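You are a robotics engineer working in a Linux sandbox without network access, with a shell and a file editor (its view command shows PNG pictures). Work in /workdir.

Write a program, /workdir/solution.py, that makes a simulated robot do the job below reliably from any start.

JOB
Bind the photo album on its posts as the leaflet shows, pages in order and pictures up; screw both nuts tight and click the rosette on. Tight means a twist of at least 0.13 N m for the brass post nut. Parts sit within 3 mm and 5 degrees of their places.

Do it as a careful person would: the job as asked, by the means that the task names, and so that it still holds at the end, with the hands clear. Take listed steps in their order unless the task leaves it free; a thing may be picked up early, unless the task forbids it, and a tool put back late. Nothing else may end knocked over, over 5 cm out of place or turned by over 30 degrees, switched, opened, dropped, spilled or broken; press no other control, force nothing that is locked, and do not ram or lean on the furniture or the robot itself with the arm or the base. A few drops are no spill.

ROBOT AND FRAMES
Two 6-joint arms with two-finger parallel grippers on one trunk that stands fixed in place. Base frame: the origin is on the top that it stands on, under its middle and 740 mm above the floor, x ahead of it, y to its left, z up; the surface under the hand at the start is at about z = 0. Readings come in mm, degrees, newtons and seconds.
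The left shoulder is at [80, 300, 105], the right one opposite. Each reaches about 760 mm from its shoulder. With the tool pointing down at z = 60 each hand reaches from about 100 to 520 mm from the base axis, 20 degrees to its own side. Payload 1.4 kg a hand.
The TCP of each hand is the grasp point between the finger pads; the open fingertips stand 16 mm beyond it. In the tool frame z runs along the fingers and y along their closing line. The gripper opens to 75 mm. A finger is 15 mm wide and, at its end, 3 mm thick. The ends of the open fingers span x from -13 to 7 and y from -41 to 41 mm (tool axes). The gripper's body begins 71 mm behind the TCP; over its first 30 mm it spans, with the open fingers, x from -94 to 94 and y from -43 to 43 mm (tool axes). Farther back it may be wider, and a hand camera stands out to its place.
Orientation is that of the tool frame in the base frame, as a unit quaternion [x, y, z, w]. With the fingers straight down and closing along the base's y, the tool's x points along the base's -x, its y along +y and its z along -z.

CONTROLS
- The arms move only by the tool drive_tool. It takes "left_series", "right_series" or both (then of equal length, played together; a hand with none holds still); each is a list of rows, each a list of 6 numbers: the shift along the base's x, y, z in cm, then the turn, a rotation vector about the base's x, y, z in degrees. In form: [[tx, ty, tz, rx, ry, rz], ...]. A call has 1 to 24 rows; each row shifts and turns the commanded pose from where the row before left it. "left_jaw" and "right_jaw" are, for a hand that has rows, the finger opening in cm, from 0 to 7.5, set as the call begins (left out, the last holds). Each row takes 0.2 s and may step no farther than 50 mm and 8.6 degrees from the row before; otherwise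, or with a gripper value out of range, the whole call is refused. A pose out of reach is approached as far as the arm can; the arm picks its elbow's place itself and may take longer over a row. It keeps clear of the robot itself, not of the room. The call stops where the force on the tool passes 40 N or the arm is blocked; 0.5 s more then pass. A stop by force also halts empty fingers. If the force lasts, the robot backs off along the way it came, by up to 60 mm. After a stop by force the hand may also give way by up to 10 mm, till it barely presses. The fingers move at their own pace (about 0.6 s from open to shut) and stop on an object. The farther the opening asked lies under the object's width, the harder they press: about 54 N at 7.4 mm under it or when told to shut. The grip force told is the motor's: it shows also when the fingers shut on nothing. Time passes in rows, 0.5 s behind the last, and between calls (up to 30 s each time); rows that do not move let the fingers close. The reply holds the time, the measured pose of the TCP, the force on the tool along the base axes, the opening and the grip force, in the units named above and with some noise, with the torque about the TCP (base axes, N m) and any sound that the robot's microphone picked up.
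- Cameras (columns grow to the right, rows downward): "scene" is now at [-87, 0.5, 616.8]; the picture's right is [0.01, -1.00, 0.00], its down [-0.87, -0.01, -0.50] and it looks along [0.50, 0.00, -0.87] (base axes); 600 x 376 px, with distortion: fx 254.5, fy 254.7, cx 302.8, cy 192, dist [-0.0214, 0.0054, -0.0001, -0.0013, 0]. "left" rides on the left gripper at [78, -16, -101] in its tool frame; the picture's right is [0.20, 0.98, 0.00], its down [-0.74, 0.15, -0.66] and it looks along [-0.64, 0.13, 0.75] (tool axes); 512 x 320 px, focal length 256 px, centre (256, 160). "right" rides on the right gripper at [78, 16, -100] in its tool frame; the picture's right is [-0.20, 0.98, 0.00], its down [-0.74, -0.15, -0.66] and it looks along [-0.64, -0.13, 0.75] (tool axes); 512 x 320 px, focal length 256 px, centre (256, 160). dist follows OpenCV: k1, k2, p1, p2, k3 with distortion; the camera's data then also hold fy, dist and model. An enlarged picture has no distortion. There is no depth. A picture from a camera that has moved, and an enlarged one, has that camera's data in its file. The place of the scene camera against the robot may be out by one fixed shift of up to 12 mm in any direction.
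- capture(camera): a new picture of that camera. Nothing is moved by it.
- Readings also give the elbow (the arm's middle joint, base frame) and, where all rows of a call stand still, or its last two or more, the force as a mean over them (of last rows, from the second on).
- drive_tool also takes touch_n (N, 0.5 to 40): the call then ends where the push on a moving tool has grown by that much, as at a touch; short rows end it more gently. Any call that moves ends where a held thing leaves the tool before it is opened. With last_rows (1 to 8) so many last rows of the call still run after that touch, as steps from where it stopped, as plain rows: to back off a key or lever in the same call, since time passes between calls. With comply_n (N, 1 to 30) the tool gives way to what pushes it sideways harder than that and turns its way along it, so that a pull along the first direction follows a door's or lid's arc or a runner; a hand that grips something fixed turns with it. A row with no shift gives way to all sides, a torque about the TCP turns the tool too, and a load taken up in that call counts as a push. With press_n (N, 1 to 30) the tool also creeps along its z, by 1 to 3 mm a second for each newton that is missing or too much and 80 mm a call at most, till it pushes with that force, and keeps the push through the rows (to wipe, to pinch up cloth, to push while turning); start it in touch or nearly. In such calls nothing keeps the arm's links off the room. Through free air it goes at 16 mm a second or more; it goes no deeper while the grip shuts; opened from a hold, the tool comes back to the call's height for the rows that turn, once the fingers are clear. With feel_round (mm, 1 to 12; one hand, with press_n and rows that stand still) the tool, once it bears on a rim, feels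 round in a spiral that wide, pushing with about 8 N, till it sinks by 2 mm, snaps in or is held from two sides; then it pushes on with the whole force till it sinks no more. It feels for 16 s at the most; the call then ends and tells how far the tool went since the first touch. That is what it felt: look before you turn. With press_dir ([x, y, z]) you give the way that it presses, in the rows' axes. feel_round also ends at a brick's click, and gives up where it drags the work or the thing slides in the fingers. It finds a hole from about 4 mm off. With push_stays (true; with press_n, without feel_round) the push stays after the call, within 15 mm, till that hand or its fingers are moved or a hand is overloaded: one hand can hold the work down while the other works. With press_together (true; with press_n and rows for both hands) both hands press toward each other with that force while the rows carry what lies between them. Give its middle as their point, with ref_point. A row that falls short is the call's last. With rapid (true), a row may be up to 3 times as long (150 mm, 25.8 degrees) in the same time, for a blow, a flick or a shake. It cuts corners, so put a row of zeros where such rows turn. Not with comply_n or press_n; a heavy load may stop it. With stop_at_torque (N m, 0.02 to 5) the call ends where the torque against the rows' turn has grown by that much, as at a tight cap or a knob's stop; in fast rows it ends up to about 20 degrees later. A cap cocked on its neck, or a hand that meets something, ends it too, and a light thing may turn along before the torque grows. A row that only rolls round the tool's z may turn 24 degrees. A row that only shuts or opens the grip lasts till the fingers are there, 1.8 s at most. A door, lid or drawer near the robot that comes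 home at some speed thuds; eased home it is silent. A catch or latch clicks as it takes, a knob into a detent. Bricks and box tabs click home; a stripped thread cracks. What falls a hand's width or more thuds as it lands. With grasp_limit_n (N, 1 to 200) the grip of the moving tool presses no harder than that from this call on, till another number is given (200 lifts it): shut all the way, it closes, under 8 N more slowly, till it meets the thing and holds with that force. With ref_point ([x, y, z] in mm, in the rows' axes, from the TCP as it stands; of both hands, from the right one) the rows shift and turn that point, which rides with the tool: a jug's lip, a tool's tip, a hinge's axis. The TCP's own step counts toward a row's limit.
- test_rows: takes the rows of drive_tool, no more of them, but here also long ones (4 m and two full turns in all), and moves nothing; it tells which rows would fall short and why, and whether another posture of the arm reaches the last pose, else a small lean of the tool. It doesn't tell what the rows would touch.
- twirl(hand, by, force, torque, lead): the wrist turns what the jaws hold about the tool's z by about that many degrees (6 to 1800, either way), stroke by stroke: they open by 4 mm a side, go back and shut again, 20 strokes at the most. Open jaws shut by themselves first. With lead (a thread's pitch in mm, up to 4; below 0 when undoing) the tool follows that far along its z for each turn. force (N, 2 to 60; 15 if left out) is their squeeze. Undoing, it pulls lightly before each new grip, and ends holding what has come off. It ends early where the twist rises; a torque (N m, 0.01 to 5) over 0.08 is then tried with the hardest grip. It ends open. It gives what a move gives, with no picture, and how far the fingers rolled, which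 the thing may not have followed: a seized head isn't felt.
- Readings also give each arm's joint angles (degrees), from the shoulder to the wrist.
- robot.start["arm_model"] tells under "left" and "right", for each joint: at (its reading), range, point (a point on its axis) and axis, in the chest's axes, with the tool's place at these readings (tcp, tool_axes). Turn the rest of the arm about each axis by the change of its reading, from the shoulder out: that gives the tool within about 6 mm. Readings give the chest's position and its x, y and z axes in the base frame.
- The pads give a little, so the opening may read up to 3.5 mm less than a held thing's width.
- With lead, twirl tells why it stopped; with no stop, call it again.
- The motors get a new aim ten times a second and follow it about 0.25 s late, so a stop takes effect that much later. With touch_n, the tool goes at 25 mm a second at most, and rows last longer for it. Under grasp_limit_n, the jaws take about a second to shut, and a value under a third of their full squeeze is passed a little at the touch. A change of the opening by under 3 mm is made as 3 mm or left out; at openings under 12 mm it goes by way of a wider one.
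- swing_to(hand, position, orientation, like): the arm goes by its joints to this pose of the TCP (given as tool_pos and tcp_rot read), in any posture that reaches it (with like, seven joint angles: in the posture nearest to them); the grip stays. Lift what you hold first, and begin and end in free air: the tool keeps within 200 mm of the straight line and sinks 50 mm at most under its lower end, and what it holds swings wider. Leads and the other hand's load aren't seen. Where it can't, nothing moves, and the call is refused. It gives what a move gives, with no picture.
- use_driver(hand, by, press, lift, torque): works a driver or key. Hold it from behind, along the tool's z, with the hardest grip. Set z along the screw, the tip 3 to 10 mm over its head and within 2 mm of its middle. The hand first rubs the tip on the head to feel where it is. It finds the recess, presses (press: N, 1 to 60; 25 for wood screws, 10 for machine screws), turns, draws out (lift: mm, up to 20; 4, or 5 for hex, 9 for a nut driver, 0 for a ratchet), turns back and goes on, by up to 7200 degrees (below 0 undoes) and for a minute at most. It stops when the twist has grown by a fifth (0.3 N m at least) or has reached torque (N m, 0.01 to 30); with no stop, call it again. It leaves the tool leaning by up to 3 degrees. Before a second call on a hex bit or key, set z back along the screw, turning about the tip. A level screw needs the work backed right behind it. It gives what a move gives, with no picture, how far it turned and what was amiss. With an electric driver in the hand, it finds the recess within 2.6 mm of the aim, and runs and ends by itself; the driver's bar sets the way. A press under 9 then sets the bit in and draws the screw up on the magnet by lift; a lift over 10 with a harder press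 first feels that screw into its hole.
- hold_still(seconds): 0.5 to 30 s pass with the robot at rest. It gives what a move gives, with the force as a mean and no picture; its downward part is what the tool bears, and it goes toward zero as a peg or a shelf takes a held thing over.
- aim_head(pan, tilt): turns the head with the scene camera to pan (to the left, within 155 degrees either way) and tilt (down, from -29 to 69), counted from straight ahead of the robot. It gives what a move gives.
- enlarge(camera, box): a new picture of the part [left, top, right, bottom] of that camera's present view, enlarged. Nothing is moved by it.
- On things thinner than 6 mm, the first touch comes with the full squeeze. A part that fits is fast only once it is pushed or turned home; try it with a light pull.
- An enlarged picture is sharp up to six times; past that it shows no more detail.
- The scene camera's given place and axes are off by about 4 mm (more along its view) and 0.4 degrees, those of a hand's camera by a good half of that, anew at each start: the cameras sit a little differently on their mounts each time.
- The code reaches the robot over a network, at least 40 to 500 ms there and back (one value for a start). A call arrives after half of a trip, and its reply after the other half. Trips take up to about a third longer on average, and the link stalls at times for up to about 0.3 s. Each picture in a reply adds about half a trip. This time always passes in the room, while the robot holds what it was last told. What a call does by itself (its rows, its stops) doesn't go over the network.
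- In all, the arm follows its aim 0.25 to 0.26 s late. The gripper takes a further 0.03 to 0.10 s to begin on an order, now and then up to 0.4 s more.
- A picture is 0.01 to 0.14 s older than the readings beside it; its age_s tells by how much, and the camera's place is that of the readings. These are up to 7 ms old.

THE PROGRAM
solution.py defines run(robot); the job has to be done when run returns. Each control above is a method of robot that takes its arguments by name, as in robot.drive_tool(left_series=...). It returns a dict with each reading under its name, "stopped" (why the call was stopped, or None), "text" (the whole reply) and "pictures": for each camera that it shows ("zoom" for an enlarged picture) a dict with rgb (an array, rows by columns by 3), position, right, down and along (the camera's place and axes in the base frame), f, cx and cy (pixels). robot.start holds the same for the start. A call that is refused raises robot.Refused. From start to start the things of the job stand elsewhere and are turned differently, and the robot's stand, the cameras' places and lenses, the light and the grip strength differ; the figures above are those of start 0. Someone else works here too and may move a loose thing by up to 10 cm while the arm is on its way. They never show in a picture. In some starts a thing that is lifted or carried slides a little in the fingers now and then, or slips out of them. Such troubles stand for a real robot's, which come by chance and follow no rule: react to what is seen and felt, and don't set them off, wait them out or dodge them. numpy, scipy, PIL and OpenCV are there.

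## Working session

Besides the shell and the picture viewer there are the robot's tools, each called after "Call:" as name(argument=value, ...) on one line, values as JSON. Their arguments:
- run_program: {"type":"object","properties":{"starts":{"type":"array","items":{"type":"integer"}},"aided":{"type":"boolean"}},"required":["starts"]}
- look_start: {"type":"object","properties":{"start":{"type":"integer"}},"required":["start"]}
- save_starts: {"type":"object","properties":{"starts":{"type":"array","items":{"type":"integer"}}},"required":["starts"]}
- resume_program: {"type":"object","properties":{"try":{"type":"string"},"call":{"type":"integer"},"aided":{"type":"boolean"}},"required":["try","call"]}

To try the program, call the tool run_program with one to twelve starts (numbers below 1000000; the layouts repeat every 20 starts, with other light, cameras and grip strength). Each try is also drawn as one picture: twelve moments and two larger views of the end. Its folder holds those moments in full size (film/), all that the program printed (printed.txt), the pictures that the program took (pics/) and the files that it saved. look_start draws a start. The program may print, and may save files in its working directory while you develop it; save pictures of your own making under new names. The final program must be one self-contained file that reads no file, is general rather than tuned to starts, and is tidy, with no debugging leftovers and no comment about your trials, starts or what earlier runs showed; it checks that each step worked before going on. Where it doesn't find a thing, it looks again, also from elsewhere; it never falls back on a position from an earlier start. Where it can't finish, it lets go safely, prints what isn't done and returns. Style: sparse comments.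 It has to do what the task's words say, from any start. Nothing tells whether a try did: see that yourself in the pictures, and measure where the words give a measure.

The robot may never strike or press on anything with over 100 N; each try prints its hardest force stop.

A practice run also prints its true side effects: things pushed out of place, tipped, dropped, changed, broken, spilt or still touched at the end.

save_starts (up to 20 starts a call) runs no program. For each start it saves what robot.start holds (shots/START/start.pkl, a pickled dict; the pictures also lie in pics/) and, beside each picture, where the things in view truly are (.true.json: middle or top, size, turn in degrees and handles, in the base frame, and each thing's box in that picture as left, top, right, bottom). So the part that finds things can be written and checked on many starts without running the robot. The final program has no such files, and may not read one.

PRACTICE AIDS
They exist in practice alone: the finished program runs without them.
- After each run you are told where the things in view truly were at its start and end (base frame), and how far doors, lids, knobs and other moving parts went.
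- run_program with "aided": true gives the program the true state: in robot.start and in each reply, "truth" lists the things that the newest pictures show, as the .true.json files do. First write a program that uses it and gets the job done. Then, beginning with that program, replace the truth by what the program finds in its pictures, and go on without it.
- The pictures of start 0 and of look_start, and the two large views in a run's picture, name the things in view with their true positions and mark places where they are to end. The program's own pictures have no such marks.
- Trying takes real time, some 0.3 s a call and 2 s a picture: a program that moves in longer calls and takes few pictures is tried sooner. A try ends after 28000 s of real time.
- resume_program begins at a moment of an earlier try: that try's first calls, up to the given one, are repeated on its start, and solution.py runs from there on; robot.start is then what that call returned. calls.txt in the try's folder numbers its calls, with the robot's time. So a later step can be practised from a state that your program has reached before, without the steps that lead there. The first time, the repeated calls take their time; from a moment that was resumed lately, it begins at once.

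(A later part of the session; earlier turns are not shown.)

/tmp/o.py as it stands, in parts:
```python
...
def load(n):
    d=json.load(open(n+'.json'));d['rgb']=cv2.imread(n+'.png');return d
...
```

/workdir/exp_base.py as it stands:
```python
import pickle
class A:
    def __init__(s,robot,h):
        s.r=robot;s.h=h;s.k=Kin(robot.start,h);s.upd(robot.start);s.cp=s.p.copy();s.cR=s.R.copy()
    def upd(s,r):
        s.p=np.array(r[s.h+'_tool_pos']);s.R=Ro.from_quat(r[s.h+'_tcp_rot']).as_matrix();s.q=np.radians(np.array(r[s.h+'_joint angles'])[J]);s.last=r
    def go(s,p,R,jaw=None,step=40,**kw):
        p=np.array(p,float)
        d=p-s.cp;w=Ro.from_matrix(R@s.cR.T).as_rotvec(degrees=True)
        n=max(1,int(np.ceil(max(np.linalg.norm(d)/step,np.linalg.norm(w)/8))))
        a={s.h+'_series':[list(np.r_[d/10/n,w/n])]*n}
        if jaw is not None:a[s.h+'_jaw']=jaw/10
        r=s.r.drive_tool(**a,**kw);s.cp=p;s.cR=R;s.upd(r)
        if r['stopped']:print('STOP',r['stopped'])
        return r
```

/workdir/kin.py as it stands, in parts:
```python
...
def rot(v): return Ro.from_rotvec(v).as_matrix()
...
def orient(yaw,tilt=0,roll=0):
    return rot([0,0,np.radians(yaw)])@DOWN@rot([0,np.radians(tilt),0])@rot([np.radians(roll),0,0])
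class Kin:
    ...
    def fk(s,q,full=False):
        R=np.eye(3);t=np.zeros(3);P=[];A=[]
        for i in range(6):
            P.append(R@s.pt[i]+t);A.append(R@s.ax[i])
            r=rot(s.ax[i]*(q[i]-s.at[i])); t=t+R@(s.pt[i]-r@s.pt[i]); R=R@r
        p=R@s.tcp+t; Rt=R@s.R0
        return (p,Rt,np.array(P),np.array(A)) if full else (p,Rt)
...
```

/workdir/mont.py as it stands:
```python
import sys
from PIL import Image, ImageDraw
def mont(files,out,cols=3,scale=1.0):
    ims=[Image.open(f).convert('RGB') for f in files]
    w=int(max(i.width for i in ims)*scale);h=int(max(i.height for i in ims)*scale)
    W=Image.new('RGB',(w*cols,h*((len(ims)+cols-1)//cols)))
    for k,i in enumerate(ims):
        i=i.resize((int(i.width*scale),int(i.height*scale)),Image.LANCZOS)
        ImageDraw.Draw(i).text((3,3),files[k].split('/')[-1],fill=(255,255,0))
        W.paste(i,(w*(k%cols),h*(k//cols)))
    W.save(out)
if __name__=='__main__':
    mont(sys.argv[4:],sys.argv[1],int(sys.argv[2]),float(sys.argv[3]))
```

```bash
cd /workdir; cat > /tmp/d.py <<'E'
import sys;sys.path.insert(0,'/workdir')
from vis0 import *
import pickle
from scipy.optimize import least_squares
st,D=pickle.load(open('/tmp/fit.pkl','rb'))
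np.set_printoptions(suppress=True,linewidth=200)
for h in ('left','right'):
    k=Kin(st,h);E=[d for d in D if d['h']==h]
    qp=k.at
    for d in E:
        r=d['r'];q=np.radians(np.array(r[h+'_joint angles'])[J]);p=np.array(r[h+'_tool_pos']);R=Ro.from_quat(r[h+'_tcp_rot']).as_matrix()
        d['mp']=R.T@(d['p0']-p);d['mR']=R.T@d['R0']
        pp,RR,P,A=k.fk(q,True);d['fkerr']=pp-p
        d['dir']=np.sign(q-qp) if d['tag']=='r' else None;qp=q;d['q']=q;d['P']=P;d['Ax']=A;d['tp']=p
        com=[(P[1]+P[2])/2,(P[2]+P[3])/2,(P[3]+P[4])/2,P[5],(P[5]*2+p)/3];ms=[1.5,1,.45,.4,.9]
        d['tau']=np.array([sum(np.cross(c-P[i],[0,0,-m*9.81e-3])@A[i] for j,(c,m) in enumerate(zip(com,ms)) if j+1>=i) for i in range(6)])
    print(np.mean([d['mp'] for d in E],0),np.std([d['mp'] for d in E],0),np.abs([d['fkerr'] for d in E]).max(0))
    E=[d for d in E if d['tag']=='r' and np.median(abs(d['res']))<.45]
    def res(x,show=False):
        o=[]
        for d in E:
            dq=np.radians(x[:6]+x[12:18]*d['dir']+x[18:24]*d['tau'])
            p1,R1=k.fk(d['q']);p2,R2=k.fk(d['q']+dq);Rd=R2@R1.T
            p=p2+Rd@(d['p0']-p1)+R2@x[6:9]+x[24:27];R=rot(R2@np.radians(x[9:12]))@Rd@d['R0']
            e=np.r_[d['p']-p,200*Ro.from_matrix(d['R']@R.T).as_rotvec()]
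            W=np.linalg.cholesky(np.linalg.inv(d['C']+np.eye(6)*.05))
            o.append(W.T@e)
            if show: print((e[:3]+np.cross(e[3:]/200,d['tp']-d['p'])).round(2),np.degrees(e[3:]/200).round(2),d['tau'].round(1))
        return np.r_[np.concatenate(o),x/sig]
    for name,sig in (('offs',np.r_[[3]*6,[2]*3,[.25]*3,[1e-4]*12,[1]*3]),('all',np.r_[[3]*6,[2]*3,[.25]*3,[.5]*6,[.5]*6,[1]*3])):
        s=least_squares(res,np.zeros(27));print(h,name,s.cost);print(s.x[:6].round(2),s.x[6:12].round(2),s.x[12:18].round(2),s.x[18:24].round(2),s.x[24:].round(2))
    res(s.x,True)
E
python3 /tmp/d.py
```

```text
[  78.73845337  -16.18166152 -101.38192131] [0.2859758  0.42394883 0.23050208] [0.37819637 0.30476071 0.58645748]
left offs 421.7432633418176
[ 0.51 -0.12  0.49 -3.38  0.88 -0.1 ] [-1.07 -1.14 -3.77 -0.25  0.07  0.04] [-0.  0. -0.  0. -0. -0.] [-0.  0. -0.  0.  0. -0.] [-11.35  -0.51  -1.69]
left all 283.21866076552317
[ 0.58 -1.31  1.16 -3.54  0.97 -0.04] [-0.58 -0.89 -1.15 -0.13  0.04  0.03] [-0.07 -0.05 -0.09 -0.07 -0.05 -0.11] [ 0.    0.08 -0.02  0.25  0.96 -0.33] [-9.72 -1.02  0.3 ]
[-0.63  0.28  0.26] [ 0.08 -0.14  0.08] [0.  8.6 5.7 0.2 0.2 0. ]
[ 0.08 -0.5  -0.12] [ 0.14 -0.09  0.11] [0.  7.5 6.3 0.8 0.1 0. ]
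[0.68 1.52 0.26] [ 0.12  0.11 -0.09] [ 0.   8.5  6.   0.4  0.2 -0. ]
[ 0.79  1.07 -0.01] [-0.21 -0.14 -0.03] [ 0.   8.8  6.   0.5  0.1 -0. ]
[-0.07 -0.3   0.27] [0.07 0.01 0.13] [ 0.   8.8  5.7  0.2 -0.1  0. ]
[-0.12  0.68 -1.32] [ 0.11 -0.47  0.13] [ 0.   8.5  5.7  0.2 -0.1  0. ]
[-0.17  0.51  0.12] [-0.16  0.04  0.24] [ 0.   6.4  5.4 -0.1 -0.1  0. ]
[ 0.12 -1.3   0.58] [-0.09  0.04 -0.09] [0.  4.3 5.9 0.3 0.1 0. ]
[0.04 0.02 1.1 ] [0.26 0.18 0.16] [ 0.   7.5  5.6  0.1 -0.2 -0. ]
[-0.18  0.03 -0.08] [-0.18 -0.    0.11] [ 0.   8.   5.7  0.2 -0.2  0. ]
[-0.33  0.17  1.48] [ 0.05 -0.06 -0.03] [ 0.   9.8  5.9  0.4 -0.1  0. ]
[-0.86  0.57  1.48] [-0.19 -0.15  0.06] [ 0.  11.   5.7  0.2  0.2 -0. ]
[ 0.08 -0.17  0.41] [ 0.08 -0.04 -0.12] [ 0.  10.9  5.9  0.3 -0.2  0. ]
[-1.44  0.3   0.65] [ 0.04 -0.53  0.05] [ 0.   9.7  6.3  0.7  0.2 -0. ]
[-0.96 -1.26 -0.22] [ 0.35 -0.1  -0.09] [ 0.   8.6  6.4  0.9 -0.1  0. ]
[-0.01 -0.81 -0.9 ] [ 0.21 -0.27 -0.22] [ 0.  10.1  5.9  0.4  0.  -0. ]
[-0.42 -0.64 -2.22] [-0.02 -0.41 -0.12] [ 0.   5.7  6.2  0.6 -0.1  0. ]
[-1.7   0.74  0.92] [ 0.73 -0.12  0.47] [ 0.   6.1  6.   0.4  0.1 -0. ]
[-1.97 -1.63 -2.54] [ 0.34 -0.21 -0.18] [ 0.   9.5  5.7  0.2 -0.   0. ]
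[-0.22 -0.53 -1.43] [ 0.15 -0.13  0.01] [ 0.  10.2  5.6  0.2 -0.1  0. ]
[ 0.5   0.48 -0.72] [-0.01  0.01  0.13] [ 0.   9.5  5.7  0.2 -0.2  0. ]
[ 0.37 -0.95  0.16] [ 0.16  0.12 -0.11] [ 0.  10.1  5.5 -0.1 -0.1 -0. ]
[ 0.69  2.06 -1.05] [-0.21 -0.3  -0.03] [ 0.   5.   6.4  0.8 -0.   0. ]
[ 0.29 -0.2  -0.13] [-0.05 -0.32  0.31] [ 0.   7.5  5.5 -0.1  0.1 -0. ]
[  78.7515824    16.39496662 -100.59258099] [0.24035069 0.3981536  0.22041687] [0.29184499 0.49775743 0.38775944]
right offs 151.27582042179245
[ 0.52  0.26 -0.27 -0.67  1.43  2.49] [ 5.29  2.18 -4.28  0.06  0.1  -0.03] [-0. -0.  0. -0.  0. -0.] [0. 0. 0. 0. 0. 0.] [-3.71 -0.63 -0.69]
right all 106.90402213871721
[ 0.46 -0.66  0.19 -0.74  1.38  2.41] [ 4.83  1.98 -2.98  0.07  0.12 -0.03] [-0.03 -0.03  0.03  0.02  0.05 -0.03] [ 0.    0.06 -0.02  0.26  0.76  0.02] [-2.94 -0.03 -0.31]
[-0.82  0.88  0.22] [-0.13 -0.11  0.02] [ 0.   5.7  6.2  0.6 -0.   0. ]
[-0.09  0.09 -0.21] [-0.13  0.07 -0.11] [ 0.   6.   6.   0.5 -0.1  0. ]
[ 0.73 -0.03  0.22] [ 0.18  0.11 -0.01] [0.  8.4 5.7 0.1 0.2 0. ]
[-0.    0.74 -0.37] [-0.08 -0.02 -0.1 ] [ 0.   9.   5.6  0.1 -0.2  0. ]
[-0.9  -0.14  0.54] [ 0.   -0.32 -0.02] [ 0.  10.1  6.1  0.6  0.   0. ]
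[-0.07  0.94  0.48] [ 0.05 -0.18  0.05] [0.  9.7 6.2 0.6 0.1 0. ]
[-1.37 -0.08  1.39] [ 0.19 -0.49  0.  ] [ 0.  11.3  5.9  0.7  0.2 -0. ]
[ 0.33 -0.63  0.29] [ 0.27 -0.09 -0.04] [ 0.  11.9  5.8  0.3 -0.2  0. ]
[-0.61  1.15 -0.12] [-0.18 -0.23  0.02] [ 0.  10.6  5.9  0.5  0.2  0. ]
[ 0.2  -0.68 -0.35] [-0.05 -0.07  0.02] [0.  9.8 6.3 0.8 0.2 0. ]
[-0.44  0.59 -1.16] [-0.26 -0.09  0.08] [ 0.  11.4  5.9  0.4 -0.1  0. ]
[-0.76  0.83 -1.18] [-0.34 -0.31  0.  ] [ 0.  11.3  5.8  0.5 -0.   0. ]
[-2.2  -0.76 -1.62] [-0.13 -0.87 -0.07] [ 0.   9.   5.6  0.1 -0.1 -0. ]
[-0.86  0.48 -0.69] [-0.34 -0.27 -0.02] [ 0.   7.6  6.2  0.6  0.2 -0. ]
[ 0.21 -0.45  0.19] [ 0.19 -0.17 -0.06] [ 0.  10.9  5.8  0.4  0.   0. ]
[-0.05  0.46  0.07] [-0.05 -0.04 -0.01] [ 0.  11.5  5.6  0.1 -0.2  0. ]
[-0.36  0.36  0.64] [-0.23 -0.12 -0.25] [ 0.   5.7  5.7  0.2 -0.1  0. ]
```

```bash
cd /workdir
cat kin.py exp_base.py > solution.py; cat >> solution.py <<'E'
def zoom(robot,cam,pic,P,half):
    Q=np.array(P)-pic['position'];z=Q@pic['along'];u=Q@pic['right']/z*pic['f']+pic['cx'];v=Q@pic['down']/z*pic['f']+pic['cy']
    h,w=pic['rgb'].shape[:2];u=np.clip(u,half,w-half);v=np.clip(v,half*.62,h-half*.62)
    return robot.enlarge(camera=cam,box=[int(u-half),int(v-half*.62),int(u+half),int(v+half*.62)])
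def run(robot):
    T=robot.start['truth'];T=T['things'] if isinstance(T,dict) else T
    b=[t for t in T if t['name'].startswith('blue')][0]['centre'];o=np.array([b[0]-341,b[1]-282,0])
    a=A(robot,'left');a.go([100,560,160],orient(70))
    robot.aim_head(pan=float(np.degrees(np.arctan2(87+o[1],500))),tilt=48)
    pic=robot.capture(camera='scene')['pictures']['scene']
    zoom(robot,'scene',pic,np.array([630,110,170])+o,85)
E
```

```text
(no output)
```

Call:
run_program(starts=[2,5,8,10,14,18], aided=true)

```text
start 2: the program ran to its end; ended at 4 s after 4 calls; force stops 0; side effects: none; picture: runs/006_start2/film.png
truly, at the start (base frame, mm): blue album page middle [341.0, 282.0, 23.0], turned -90.0 degrees; brown spacer strip middle [255.0, -108.0, 21.0], turned -90.0 degrees; yellow album page middle [515.0, -108.0, 23.0], turned -90.0 degrees; brown spacer strip middle [305.0, -108.0, 21.0], turned -90.0 degrees; pink album page middle [515.0, 282.0, 23.0], turned -90.0 degrees; brown spacer strip middle [355.0, -108.0, 21.0], turned -90.0 degrees; green album page middle [254.0, 282.0, 23.0], turned -90.0 degrees; brown spacer strip middle [455.0, 87.0, 21.0], turned -90.0 degrees; orange album page middle [428.0, -108.0, 23.0], turned -90.0 degrees; brown spacer strip middle [505.0, 87.0, 21.0], turned -90.0 degrees; teal front cover middle [428.0, 282.0, 24.0], turned -90.0 degrees; brass post nut middle [136.0, 124.0, 7.0], turned -26.0 degrees; brass post nut middle [273.0, 5.0, 16.0], turned 86.0 degrees; red rosette stud middle [217.0, 64.0, 15.0], turned 91.0 degrees; letter e block middle [418.0, -282.0, 21.0], turned -93.0 degrees; heart block middle [344.0, -282.0, 21.0], turned -89.0 degrees
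truly, at the end (base frame, mm): blue album page middle [341.0, 282.0, 23.0], turned -90.0 degrees; brown spacer strip middle [255.0, -108.0, 21.0], turned -90.0 degrees; yellow album page middle [515.0, -108.0, 23.0], turned -90.0 degrees; brown spacer strip middle [305.0, -108.0, 21.0], turned -90.0 degrees; pink album page middle [515.0, 282.0, 23.0], turned -90.0 degrees; brown spacer strip middle [355.0, -108.0, 21.0], turned -90.0 degrees; green album page middle [254.0, 282.0, 23.0], turned -90.0 degrees; brown spacer strip middle [455.0, 87.0, 21.0], turned -90.0 degrees; orange album page middle [428.0, -108.0, 23.0], turned -90.0 degrees; brown spacer strip middle [505.0, 87.0, 21.0], turned -90.0 degrees; teal front cover middle [428.0, 282.0, 24.0], turned -90.0 degrees; brass post nut middle [136.0, 124.0, 7.0], turned -26.0 degrees; brass post nut middle [273.0, 5.0, 16.0], turned 86.0 degrees; red rosette stud middle [217.0, 64.0, 15.0], turned 91.0 degrees; letter e block middle [418.0, -282.0, 21.0], turned -93.0 degrees; grey ribbon spool middle [88.0, 551.0, 32.0], turned 0.0 degrees

start 5: the program ran to its end; ended at 4 s after 4 calls; force stops 0; side effects: none; picture: runs/006_start5/film.png
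truly, at the start (base frame, mm): blue album page middle [341.0, 282.0, 23.0], turned -90.0 degrees; brown spacer strip middle [255.0, -108.0, 21.0], turned -90.0 degrees; yellow album page middle [515.0, -108.0, 23.0], turned -90.0 degrees; brown spacer strip middle [305.0, -108.0, 21.0], turned -90.0 degrees; pink album page middle [515.0, 282.0, 23.0], turned -90.0 degrees; brown spacer strip middle [355.0, -108.0, 21.0], turned -90.0 degrees; green album page middle [254.0, 282.0, 23.0], turned -90.0 degrees; brown spacer strip middle [455.0, 87.0, 21.0], turned -90.0 degrees; orange album page middle [428.0, -108.0, 23.0], turned -90.0 degrees; brown spacer strip middle [505.0, 87.0, 21.0], turned -90.0 degrees; teal front cover middle [428.0, 282.0, 24.0], turned -90.0 degrees; brass post nut middle [123.0, -18.0, 7.0], turned 163.0 degrees; brass post nut middle [147.0, 60.0, 7.0], turned 19.0 degrees; red rosette stud middle [236.0, 22.0, 15.0], turned 78.0 degrees; letter e block middle [418.0, -282.0, 21.0], turned -93.0 degrees; heart block middle [344.0, -282.0, 21.0], turned -89.0 degrees
truly, at the end (base frame, mm): blue album page middle [341.0, 282.0, 23.0], turned -90.0 degrees; brown spacer strip middle [255.0, -108.0, 21.0], turned -90.0 degrees; yellow album page middle [515.0, -108.0, 23.0], turned -90.0 degrees; brown spacer strip middle [305.0, -108.0, 21.0], turned -90.0 degrees; pink album page middle [515.0, 282.0, 23.0], turned -90.0 degrees; brown spacer strip middle [355.0, -108.0, 21.0], turned -90.0 degrees; green album page middle [254.0, 282.0, 23.0], turned -90.0 degrees; brown spacer strip middle [455.0, 87.0, 21.0], turned -90.0 degrees; orange album page middle [428.0, -108.0, 23.0], turned -90.0 degrees; brown spacer strip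 middle [505.0, 87.0, 21.0], turned -90.0 degrees; teal front cover middle [428.0, 282.0, 24.0], turned -90.0 degrees; brass post nut middle [123.0, -18.0, 7.0], turned 163.0 degrees; brass post nut middle [147.0, 60.0, 7.0], turned 19.0 degrees; red rosette stud middle [236.0, 22.0, 15.0], turned 78.0 degrees; letter e block middle [418.0, -282.0, 21.0], turned -93.0 degrees; heart block middle [344.0, -282.0, 21.0], turned -89.0 degrees

start 8: the program ran to its end; ended at 4 s after 4 calls; force stops 0; side effects: none; picture: runs/006_start8/film.png
truly, at the start (base frame, mm): blue album page middle [291.0, 332.0, 23.0], turned -90.0 degrees; brown spacer strip middle [205.0, -58.0, 21.0], turned -90.0 degrees; yellow album page middle [465.0, -58.0, 23.0], turned -90.0 degrees; brown spacer strip middle [255.0, -58.0, 21.0], turned -90.0 degrees; pink album page middle [465.0, 332.0, 23.0], turned -90.0 degrees; brown spacer strip middle [305.0, -58.0, 21.0], turned -90.0 degrees; green album page middle [204.0, 332.0, 23.0], turned -90.0 degrees; brown spacer strip middle [405.0, 137.0, 21.0], turned -90.0 degrees; orange album page middle [378.0, -58.0, 23.0], turned -90.0 degrees; brown spacer strip middle [455.0, 137.0, 21.0], turned -90.0 degrees; teal front cover middle [378.0, 332.0, 24.0], turned -90.0 degrees; brass post nut middle [235.0, 187.0, 16.0], turned 126.0 degrees; brass post nut middle [98.0, 20.0, 7.0], turned 13.0 degrees; red rosette stud middle [151.0, 46.0, 15.0], turned -76.0 degrees; letter w block middle [368.0, -307.0, 21.0], turned -91.0 degrees; letter n block middle [442.0, -307.0, 21.0], turned -95.0 degrees
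truly, at the end (base frame, mm): blue album page middle [291.0, 332.0, 23.0], turned -90.0 degrees; brown spacer strip middle [205.0, -58.0, 21.0], turned -90.0 degrees; yellow album page middle [465.0, -58.0, 23.0], turned -90.0 degrees; brown spacer strip middle [255.0, -58.0, 21.0], turned -90.0 degrees; pink album page middle [465.0, 332.0, 23.0], turned -90.0 degrees; brown spacer strip middle [305.0, -58.0, 21.0], turned -90.0 degrees; green album page middle [204.0, 332.0, 23.0], turned -90.0 degrees; brown spacer strip middle [405.0, 137.0, 21.0], turned -90.0 degrees; orange album page middle [378.0, -58.0, 23.0], turned -90.0 degrees; brown spacer strip middle [455.0, 137.0, 21.0], turned -90.0 degrees; teal front cover middle [378.0, 332.0, 24.0], turned -90.0 degrees; brass post nut middle [235.0, 187.0, 16.0], turned 126.0 degrees; brass post nut middle [98.0, 20.0, 7.0], turned 13.0 degrees; red rosette stud middle [151.0, 46.0, 15.0], turned -76.0 degrees; letter w block middle [368.0, -307.0, 21.0], turned -91.0 degrees; letter n block middle [442.0, -307.0, 21.0], turned -95.0 degrees

start 10: the program ran to its end; ended at 4 s after 4 calls; force stops 0; side effects: none; picture: runs/006_start10/film.png
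truly, at the start (base frame, mm): blue album page middle [341.0, 482.0, 23.0], turned -90.0 degrees; brown spacer strip middle [255.0, 92.0, 21.0], turned -90.0 degrees; yellow album page middle [515.0, 92.0, 23.0], turned -90.0 degrees; brown spacer strip middle [305.0, 92.0, 21.0], turned -90.0 degrees; pink album page middle [515.0, 482.0, 23.0], turned -90.0 degrees; brown spacer strip middle [355.0, 92.0, 21.0], turned -90.0 degrees; green album page middle [254.0, 482.0, 23.0], turned -90.0 degrees; brown spacer strip middle [455.0, 287.0, 21.0], turned -90.0 degrees; orange album page middle [428.0, 92.0, 23.0], turned -90.0 degrees; brown spacer strip middle [505.0, 287.0, 21.0], turned -90.0 degrees; teal front cover middle [428.0, 482.0, 24.0], turned -90.0 degrees; brass post nut middle [74.0, 446.0, 7.0], turned -21.0 degrees; brass post nut middle [298.0, 345.0, 16.0], turned -178.0 degrees; red rosette stud middle [291.0, 289.0, 15.0], turned 30.0 degrees; iron chase middle [350.0, -317.0, 17.0], turned -90.0 degrees; green project board middle [380.0, -317.0, 9.0], turned -90.0 degrees
truly, at the end (base frame, mm): blue album page middle [341.0, 482.0, 23.0], turned -90.0 degrees; brown spacer strip middle [255.0, 92.0, 21.0], turned -90.0 degrees; yellow album page middle [515.0, 92.0, 23.0], turned -90.0 degrees; brown spacer strip middle [305.0, 92.0, 21.0], turned -90.0 degrees; pink album page middle [515.0, 482.0, 23.0], turned -90.0 degrees; brown spacer strip middle [355.0, 92.0, 21.0], turned -90.0 degrees; green album page middle [254.0, 482.0, 23.0], turned -90.0 degrees; brown spacer strip middle [455.0, 287.0, 21.0], turned -90.0 degrees; orange album page middle [428.0, 92.0, 23.0], turned -90.0 degrees; brown spacer strip middle [505.0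, 287.0, 21.0], turned -90.0 degrees; teal front cover middle [428.0, 482.0, 24.0], turned -90.0 degrees; brass post nut middle [74.0, 446.0, 7.0], turned -21.0 degrees; brass post nut middle [298.0, 345.0, 16.0], turned -178.0 degrees; red rosette stud middle [291.0, 289.0, 15.0], turned 30.0 degrees; iron chase middle [350.0, -317.0, 17.0], turned -90.0 degrees; green project board middle [380.0, -317.0, 9.0], turned -90.0 degrees

start 14: the program ran to its end; ended at 4 s after 4 calls; force stops 0; side effects: none; picture: runs/006_start14/film.png
truly, at the start (base frame, mm): blue album page middle [341.0, 332.0, 23.0], turned -90.0 degrees; brown spacer strip middle [255.0, -58.0, 21.0], turned -90.0 degrees; yellow album page middle [515.0, -58.0, 23.0], turned -90.0 degrees; brown spacer strip middle [305.0, -58.0, 21.0], turned -90.0 degrees; pink album page middle [515.0, 332.0, 23.0], turned -90.0 degrees; brown spacer strip middle [355.0, -58.0, 21.0], turned -90.0 degrees; green album page middle [254.0, 332.0, 23.0], turned -90.0 degrees; brown spacer strip middle [455.0, 137.0, 21.0], turned -90.0 degrees; orange album page middle [428.0, -58.0, 23.0], turned -90.0 degrees; brown spacer strip middle [505.0, 137.0, 21.0], turned -90.0 degrees; teal front cover middle [428.0, 332.0, 24.0], turned -90.0 degrees; brass post nut middle [168.0, 292.0, 7.0], turned 41.0 degrees; brass post nut middle [250.0, 234.0, 16.0], turned -1.0 degrees; red rosette stud middle [115.0, 108.0, 6.0], turned 70.0 degrees; letter w block middle [418.0, -307.0, 21.0], turned -91.0 degrees; letter t block middle [344.0, -307.0, 21.0], turned -87.0 degrees
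truly, at the end (base frame, mm): blue album page middle [341.0, 332.0, 23.0], turned -90.0 degrees; brown spacer strip middle [255.0, -58.0, 21.0], turned -90.0 degrees; yellow album page middle [515.0, -58.0, 23.0], turned -90.0 degrees; brown spacer strip middle [305.0, -58.0, 21.0], turned -90.0 degrees; pink album page middle [515.0, 332.0, 23.0], turned -90.0 degrees; brown spacer strip middle [355.0, -58.0, 21.0], turned -90.0 degrees; green album page middle [254.0, 332.0, 23.0], turned -90.0 degrees; brown spacer strip middle [455.0, 137.0, 21.0], turned -90.0 degrees; orange album page middle [428.0, -58.0, 23.0], turned -90.0 degrees; brown spacer strip middle [505.0, 137.0, 21.0], turned -90.0 degrees; teal front cover middle [428.0, 332.0, 24.0], turned -90.0 degrees; brass post nut middle [168.0, 292.0, 7.0], turned 41.0 degrees; brass post nut middle [250.0, 234.0, 16.0], turned -1.0 degrees; red rosette stud middle [115.0, 108.0, 6.0], turned 70.0 degrees; letter w block middle [418.0, -307.0, 21.0], turned -91.0 degrees; letter t block middle [344.0, -307.0, 21.0], turned -87.0 degrees

start 18: the program ran to its end; ended at 6 s after 4 calls; force stops 0; side effects: none; picture: runs/006_start18/film.png
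truly, at the start (base frame, mm): blue album page middle [341.0, 382.0, 23.0], turned -90.0 degrees; brown spacer strip middle [255.0, -8.0, 21.0], turned -90.0 degrees; yellow album page middle [515.0, -8.0, 23.0], turned -90.0 degrees; brown spacer strip middle [305.0, -8.0, 21.0], turned -90.0 degrees; pink album page middle [515.0, 382.0, 23.0], turned -90.0 degrees; brown spacer strip middle [355.0, -8.0, 21.0], turned -90.0 degrees; green album page middle [254.0, 382.0, 23.0], turned -90.0 degrees; brown spacer strip middle [455.0, 187.0, 21.0], turned -90.0 degrees; orange album page middle [428.0, -8.0, 23.0], turned -90.0 degrees; brown spacer strip middle [505.0, 187.0, 21.0], turned -90.0 degrees; teal front cover middle [428.0, 382.0, 24.0], turned -90.0 degrees; brass post nut middle [150.0, 266.0, 7.0], turned -58.0 degrees; brass post nut middle [156.0, -12.0, 7.0], turned 51.0 degrees; letter w block middle [418.0, -257.0, 21.0], turned -91.0 degrees; letter t block middle [344.0, -257.0, 21.0], turned -87.0 degrees; letter n block middle [492.0, -257.0, 21.0], turned -95.0 degrees
truly, at the end (base frame, mm): blue album page middle [341.0, 382.0, 23.0], turned -90.0 degrees; brown spacer strip middle [255.0, -8.0, 21.0], turned -90.0 degrees; yellow album page middle [515.0, -8.0, 23.0], turned -90.0 degrees; brown spacer strip middle [305.0, -8.0, 21.0], turned -90.0 degrees; pink album page middle [515.0, 382.0, 23.0], turned -90.0 degrees; brown spacer strip middle [355.0, -8.0, 21.0], turned -90.0 degrees; green album page middle [254.0, 382.0, 23.0], turned -90.0 degrees; brown spacer strip middle [455.0, 187.0, 21.0], turned -90.0 degrees; orange album page middle [428.0, -8.0, 23.0], turned -90.0 degrees; brown spacer strip middle [505.0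, 187.0, 21.0], turned -90.0 degrees; teal front cover middle [428.0, 382.0, 24.0], turned -90.0 degrees; brass post nut middle [150.0, 266.0, 7.0], turned -58.0 degrees; brass post nut middle [156.0, -12.0, 7.0], turned 51.0 degrees; letter w block middle [418.0, -257.0, 21.0], turned -91.0 degrees; purple ribbon spool middle [88.0, 539.0, 32.0], turned 0.0 degrees; teal ribbon spool middle [88.0, 595.0, 32.0], turned 0.0 degrees
```

```bash
cd /workdir; python3 mont.py /tmp/a.png 3 1 runs/006_start*/pics/*zoom.png;  python3 mont.py /tmp/b.png 2 1.3 $(for s in 18 10; do ls runs/006_start$s/pics/*scene.png | tail -1; done)
```

```text
(no output)
```

View /tmp/a.png

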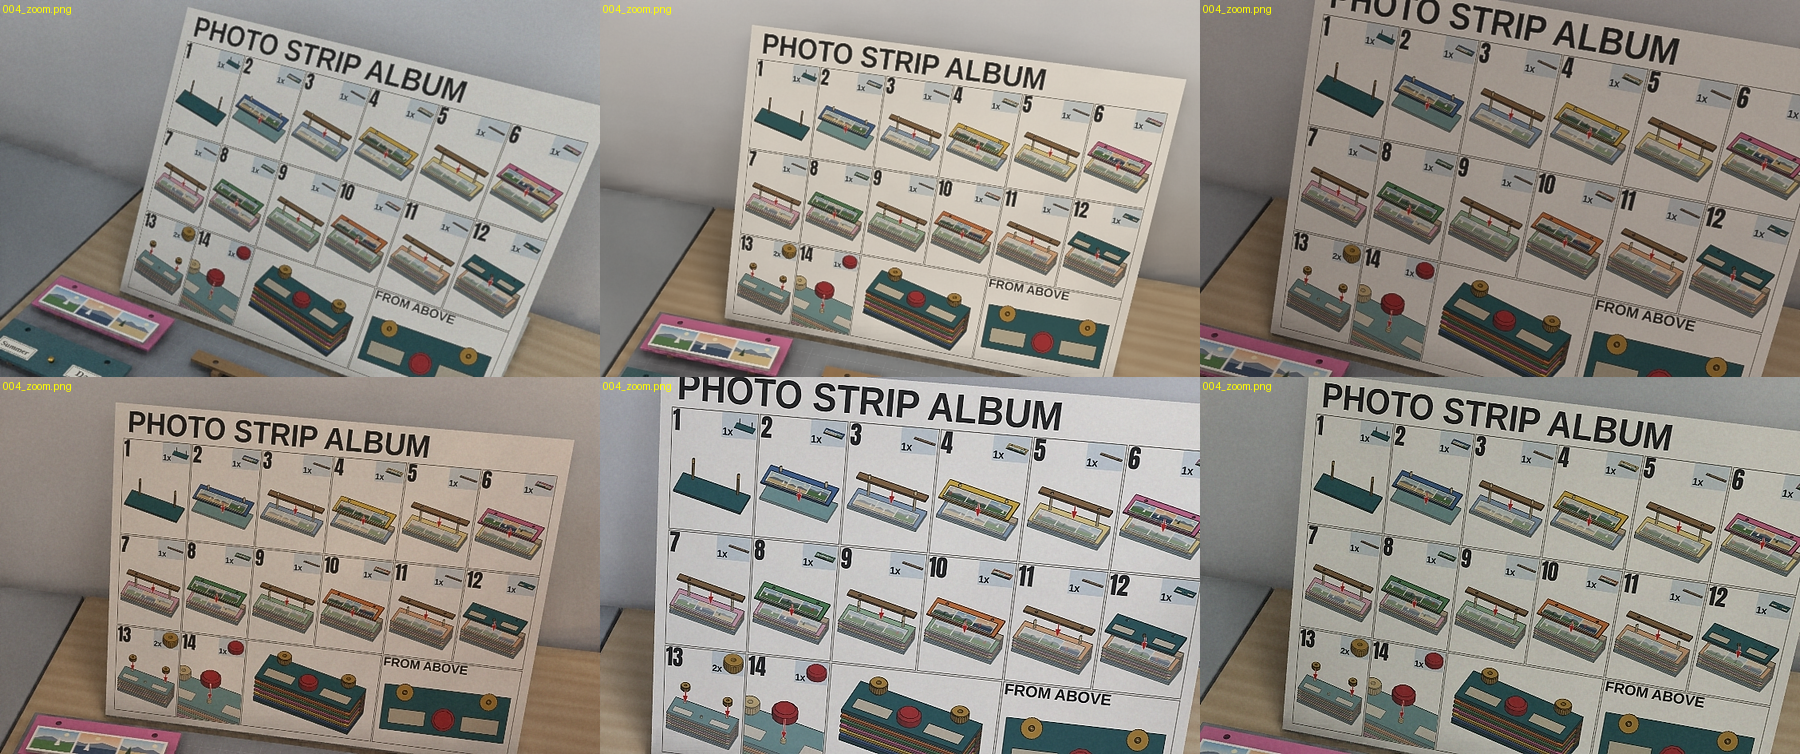

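View /tmp/b.png

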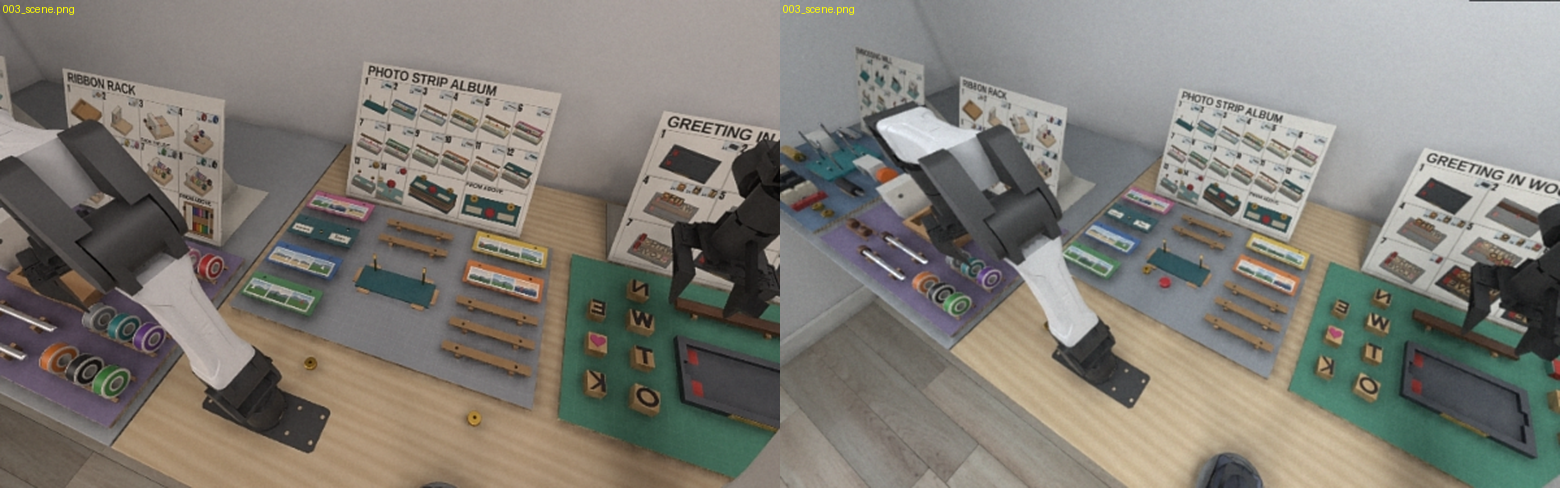

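```bash
cd /workdir
cat kin.py exp_base.py > solution.py; cat >> solution.py <<'E'
def zoom(robot,cam,pic,P,half):
    Q=np.array(P)-pic['position'];z=Q@pic['along'];u=Q@pic['right']/z*pic['f']+pic['cx'];v=Q@pic['down']/z*pic['f']+pic['cy']
    h,w=pic['rgb'].shape[:2];u=np.clip(u,half,w-half);v=np.clip(v,half*.62,h-half*.62)
    return robot.enlarge(camera=cam,box=[int(u-half),int(v-half*.62),int(u+half),int(v+half*.62)])
def run(robot):
    a=A(robot,'left');b=A(robot,'right')
    def cap(h): return robot.capture(camera=h)['pictures'][h]
    a.go([215,270,90],orient(-30,0));p=cap('left')
    zoom(robot,'left',p,[168,292,7],70);zoom(robot,'left',p,[250,234,16],70)
    a.go([215,290,70],orient(0,-20));p=cap('left')
    zoom(robot,'left',p,[168,292,7],70);zoom(robot,'left',p,[250,234,16],70)
    a.go([190,130,80],orient(-50,-10));p=cap('left');zoom(robot,'left',p,[115,108,6],70)
    a.go([330,200,120],orient(-65,-25));p=cap('left');zoom(robot,'left',p,[370,187,45],70);zoom(robot,'left',p,[370,87,45],70)
    a.go([300,100,110],orient(-90,0))
    for g in (75,56,21,0):
        a.go(a.cp,a.cR,jaw=g);cap('left');print(a.last['left_finger_gap'])
    b.go([300,-110,150],orient(90,-40));p=cap('right');zoom(robot,'right',p,[300,100,150],130)
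    a.go(a.cp,orient(0,0),jaw=30);zoom(robot,'right',p,[320,100,150],130);zoom(robot,'right',p,[300,100,110],45)
    a.go(a.cp,orient(-90,0));zoom(robot,'right',p,[300,100,110],45)
    p=cap('scene');zoom(robot,'scene',p,[300,100,170],90)
E
```

```text
(no output)
```

Call:
run_program(starts=[14])

```text
start 14: the program ran to its end; ended at 21 s after 34 calls; force stops 0; side effects: none; picture: runs/007_start14/film.png
truly, at the start (base frame, mm): blue album page middle [341.0, 332.0, 23.0], turned -90.0 degrees; brown spacer strip middle [255.0, -58.0, 21.0], turned -90.0 degrees; yellow album page middle [515.0, -58.0, 23.0], turned -90.0 degrees; brown spacer strip middle [305.0, -58.0, 21.0], turned -90.0 degrees; pink album page middle [515.0, 332.0, 23.0], turned -90.0 degrees; brown spacer strip middle [355.0, -58.0, 21.0], turned -90.0 degrees; green album page middle [254.0, 332.0, 23.0], turned -90.0 degrees; brown spacer strip middle [455.0, 137.0, 21.0], turned -90.0 degrees; orange album page middle [428.0, -58.0, 23.0], turned -90.0 degrees; brown spacer strip middle [505.0, 137.0, 21.0], turned -90.0 degrees; teal front cover middle [428.0, 332.0, 24.0], turned -90.0 degrees; brass post nut middle [168.0, 292.0, 7.0], turned 41.0 degrees; brass post nut middle [250.0, 234.0, 16.0], turned -1.0 degrees; red rosette stud middle [115.0, 108.0, 6.0], turned 70.0 degrees; letter w block middle [418.0, -307.0, 21.0], turned -91.0 degrees; letter t block middle [344.0, -307.0, 21.0], turned -87.0 degrees
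truly, at the end (base frame, mm): blue album page middle [341.0, 332.0, 23.0], turned -90.0 degrees; brown spacer strip middle [255.0, -58.0, 21.0], turned -90.0 degrees; yellow album page middle [515.0, -58.0, 23.0], turned -90.0 degrees; brown spacer strip middle [305.0, -58.0, 21.0], turned -90.0 degrees; pink album page middle [515.0, 332.0, 23.0], turned -90.0 degrees; brown spacer strip middle [355.0, -58.0, 21.0], turned -90.0 degrees; green album page middle [254.0, 332.0, 23.0], turned -90.0 degrees; brown spacer strip middle [455.0, 137.0, 21.0], turned -90.0 degrees; orange album page middle [428.0, -58.0, 23.0], turned -90.0 degrees; brown spacer strip middle [505.0, 137.0, 21.0], turned -90.0 degrees; teal front cover middle [428.0, 332.0, 24.0], turned -90.0 degrees; brass post nut middle [168.0, 292.0, 7.0], turned 41.0 degrees; brass post nut middle [250.0, 234.0, 16.0], turned -1.0 degrees; red rosette stud middle [115.0, 108.0, 6.0], turned 70.0 degrees; teal back cover middle [350.0, 137.0, 37.0], turned -90.0 degrees; grey project board middle [380.0, 137.0, 10.0], turned -90.0 degrees
75.0
55.9
21.1
0.0
```

```bash
cd /workdir; python3 mont.py /tmp/a.png 4 0.9 $(ls runs/007_start14/pics/*zoom.png); ls runs/007_start14/pics/*left.png
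```

```text
runs/007_start14/pics/000_left.png
runs/007_start14/pics/002_left.png
runs/007_start14/pics/006_left.png
runs/007_start14/pics/011_left.png
runs/007_start14/pics/014_left.png
runs/007_start14/pics/019_left.png
runs/007_start14/pics/022_left.png
runs/007_start14/pics/024_left.png
runs/007_start14/pics/026_left.png
```

View /tmp/a.png

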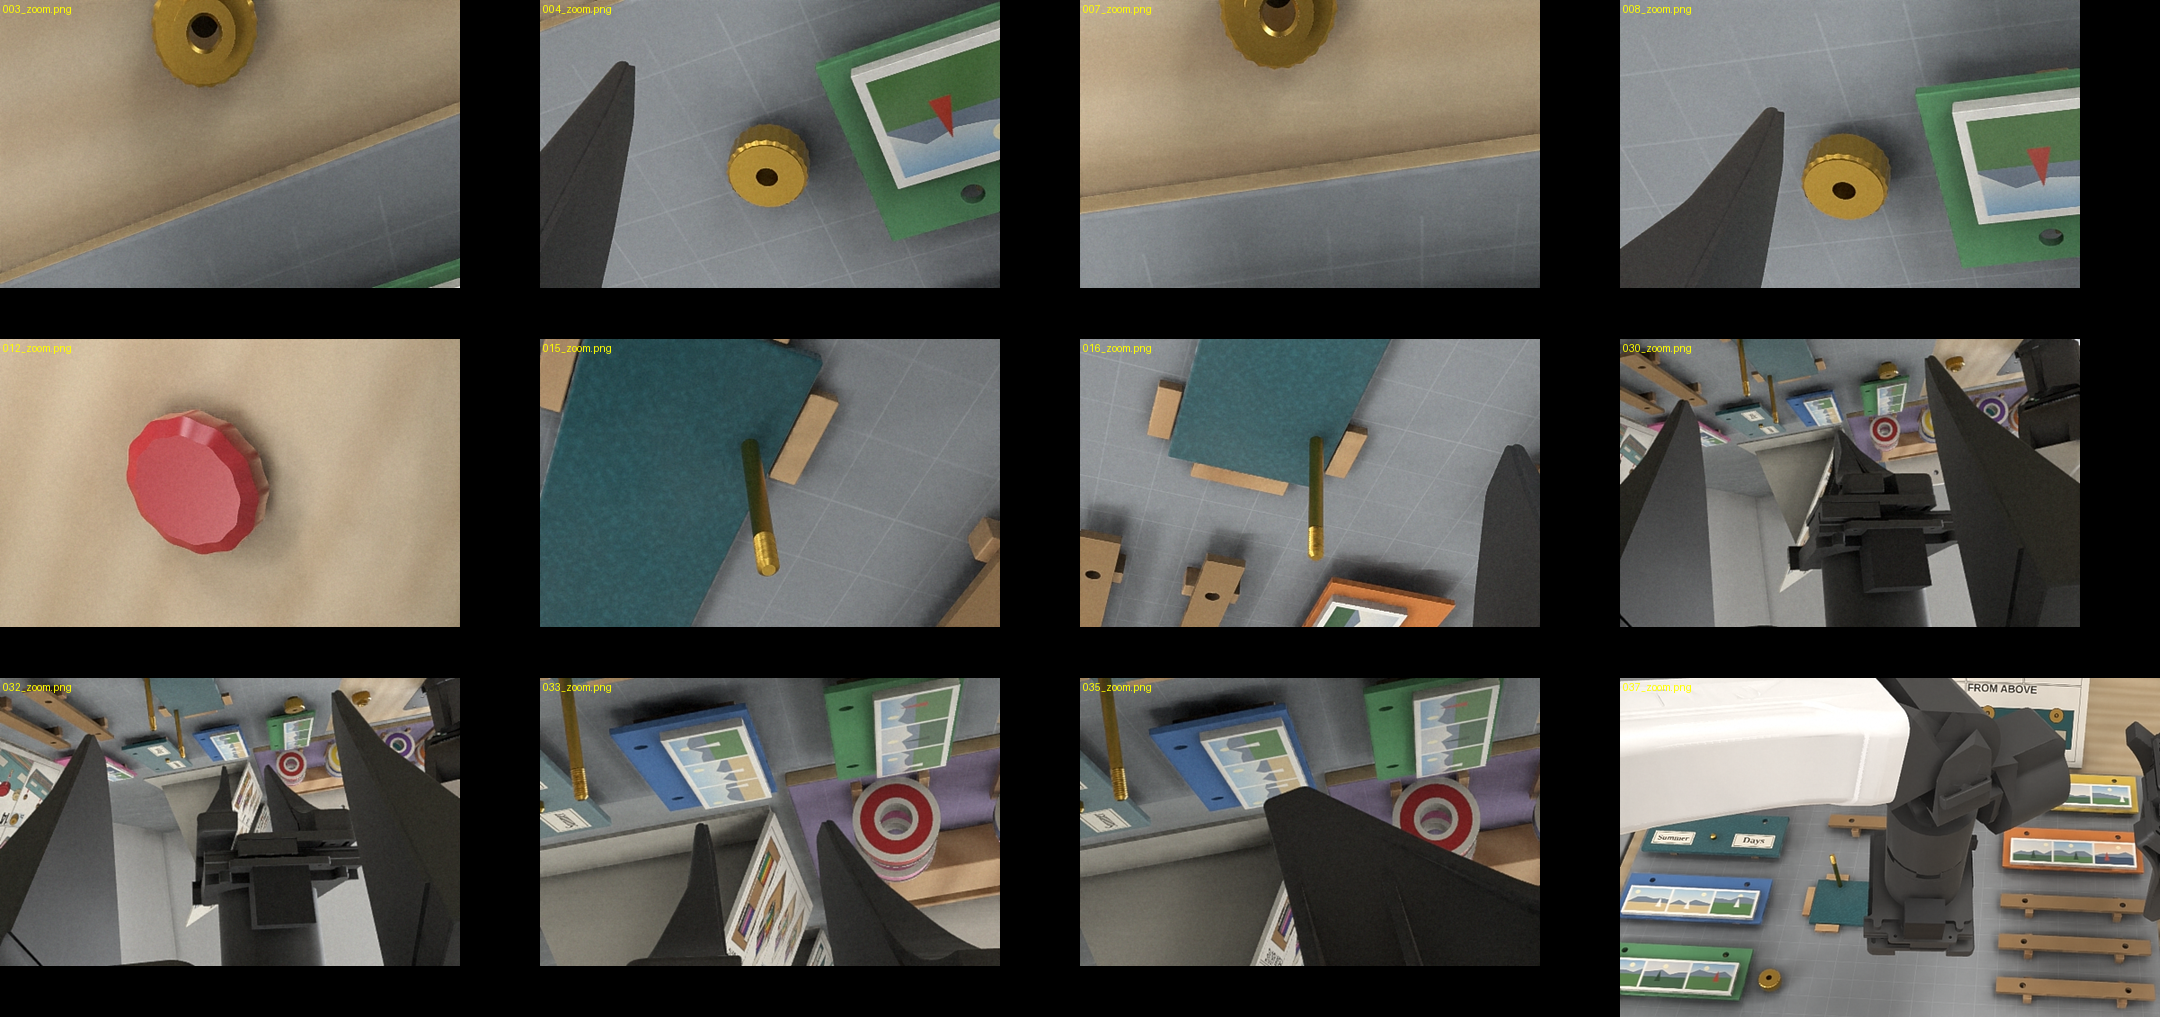

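```bash
cd /workdir; cat > /tmp/o.py <<'E'
import sys;sys.path.insert(0,'/workdir')
import json,cv2,numpy as np
from kin import *
def load(n):
    d=json.load(open(n+'.json'));d['rgb']=cv2.imread(n+'.png');return d
def grid(p,O,U,V,ur,vr,s,gain=1.8):
    us=np.arange(ur[0],ur[1],1/s);vs=np.arange(vr[0],vr[1],1/s)
    Y,X=np.meshgrid(vs,us,indexing='ij');P=O+X[...,None]*U+Y[...,None]*V-p['position']
    u=P@p['right']/(P@p['along'])*p['f']+p['cx'];v=P@p['down']/(P@p['along'])*p['f']+p['cy']
    im=cv2.remap(p['rgb'],u.astype('f4'),v.astype('f4'),cv2.INTER_CUBIC);im=np.clip(im*gain,0,255).astype('u1')
    st=10 if s>5 else 20
    for x in range(ur[0],ur[1]):
        if x%st==0: c=int((x-ur[0])*s);im[::4,c]=(0,255,255);cv2.putText(im,str(x),(c+1,12),0,.35,(0,0,255))
    for y in range(vr[0],vr[1]):
        if y%st==0: c=int((y-vr[0])*s);im[c,::4]=(0,255,255);cv2.putText(im,str(y),(1,c+10),0,.35,(0,0,255))
    return im
B='/workdir/runs/007_start14/pics/'
O=np.array([300,100,110.]);R=orient(0)
a=grid(load(B+'030_zoom'),O+np.array([0,-44,0]),np.array([1,0,0]),R[:,2],(-80,80),(-140,40),3)
b=grid(load(B+'032_zoom'),O+np.array([0,-15,0]),R[:,0],R[:,2],(-110,110),(-140,40),3)
c=grid(load(B+'033_zoom'),O+np.array([0,-15,0]),R[:,0],R[:,2],(-40,30),(-30,30),9)
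cv2.imwrite('/tmp/a.png',np.hstack([a,b,c]))
E
python3 /tmp/o.py; python3 mont.py /tmp/b.png 2 1.5 runs/007_start14/pics/0{19,22,24,26}_left.png; cat runs/007_start14/pics/03[0235]_zoom.json
```

```text
{"position": [282.2, -235.4, 175.8], "right": [-0.9782, 0.16, 0.1321], "down": [0.1568, 0.1535, 0.9756], "along": [0.1359, 0.9751, -0.1752], "f": 503.9, "cx": 206.8, "cy": 117.7, "age_s": 0.031}{"position": [282.2, -235.5, 175.8], "right": [-0.9782, 0.1602, 0.1323], "down": [0.1571, 0.1536, 0.9756], "along": [0.1359, 0.9751, -0.1754], "f": 503.9, "cx": 236.3, "cy": 112.7, "age_s": 0.034}{"position": [282.2, -235.5, 175.8], "right": [-0.9782, 0.1602, 0.1323], "down": [0.1571, 0.1536, 0.9756], "along": [0.1359, 0.9751, -0.1754], "f": 1455.7, "cx": 142.2, "cy": 205.5, "age_s": 0.021}{"position": [282.1, -235.5, 175.7], "right": [-0.9782, 0.1601, 0.1324], "down": [0.1571, 0.1536, 0.9755], "along": [0.1358, 0.9751, -0.1754], "f": 1455.7, "cx": 142.2, "cy": 205.5, "age_s": 0.028}
```

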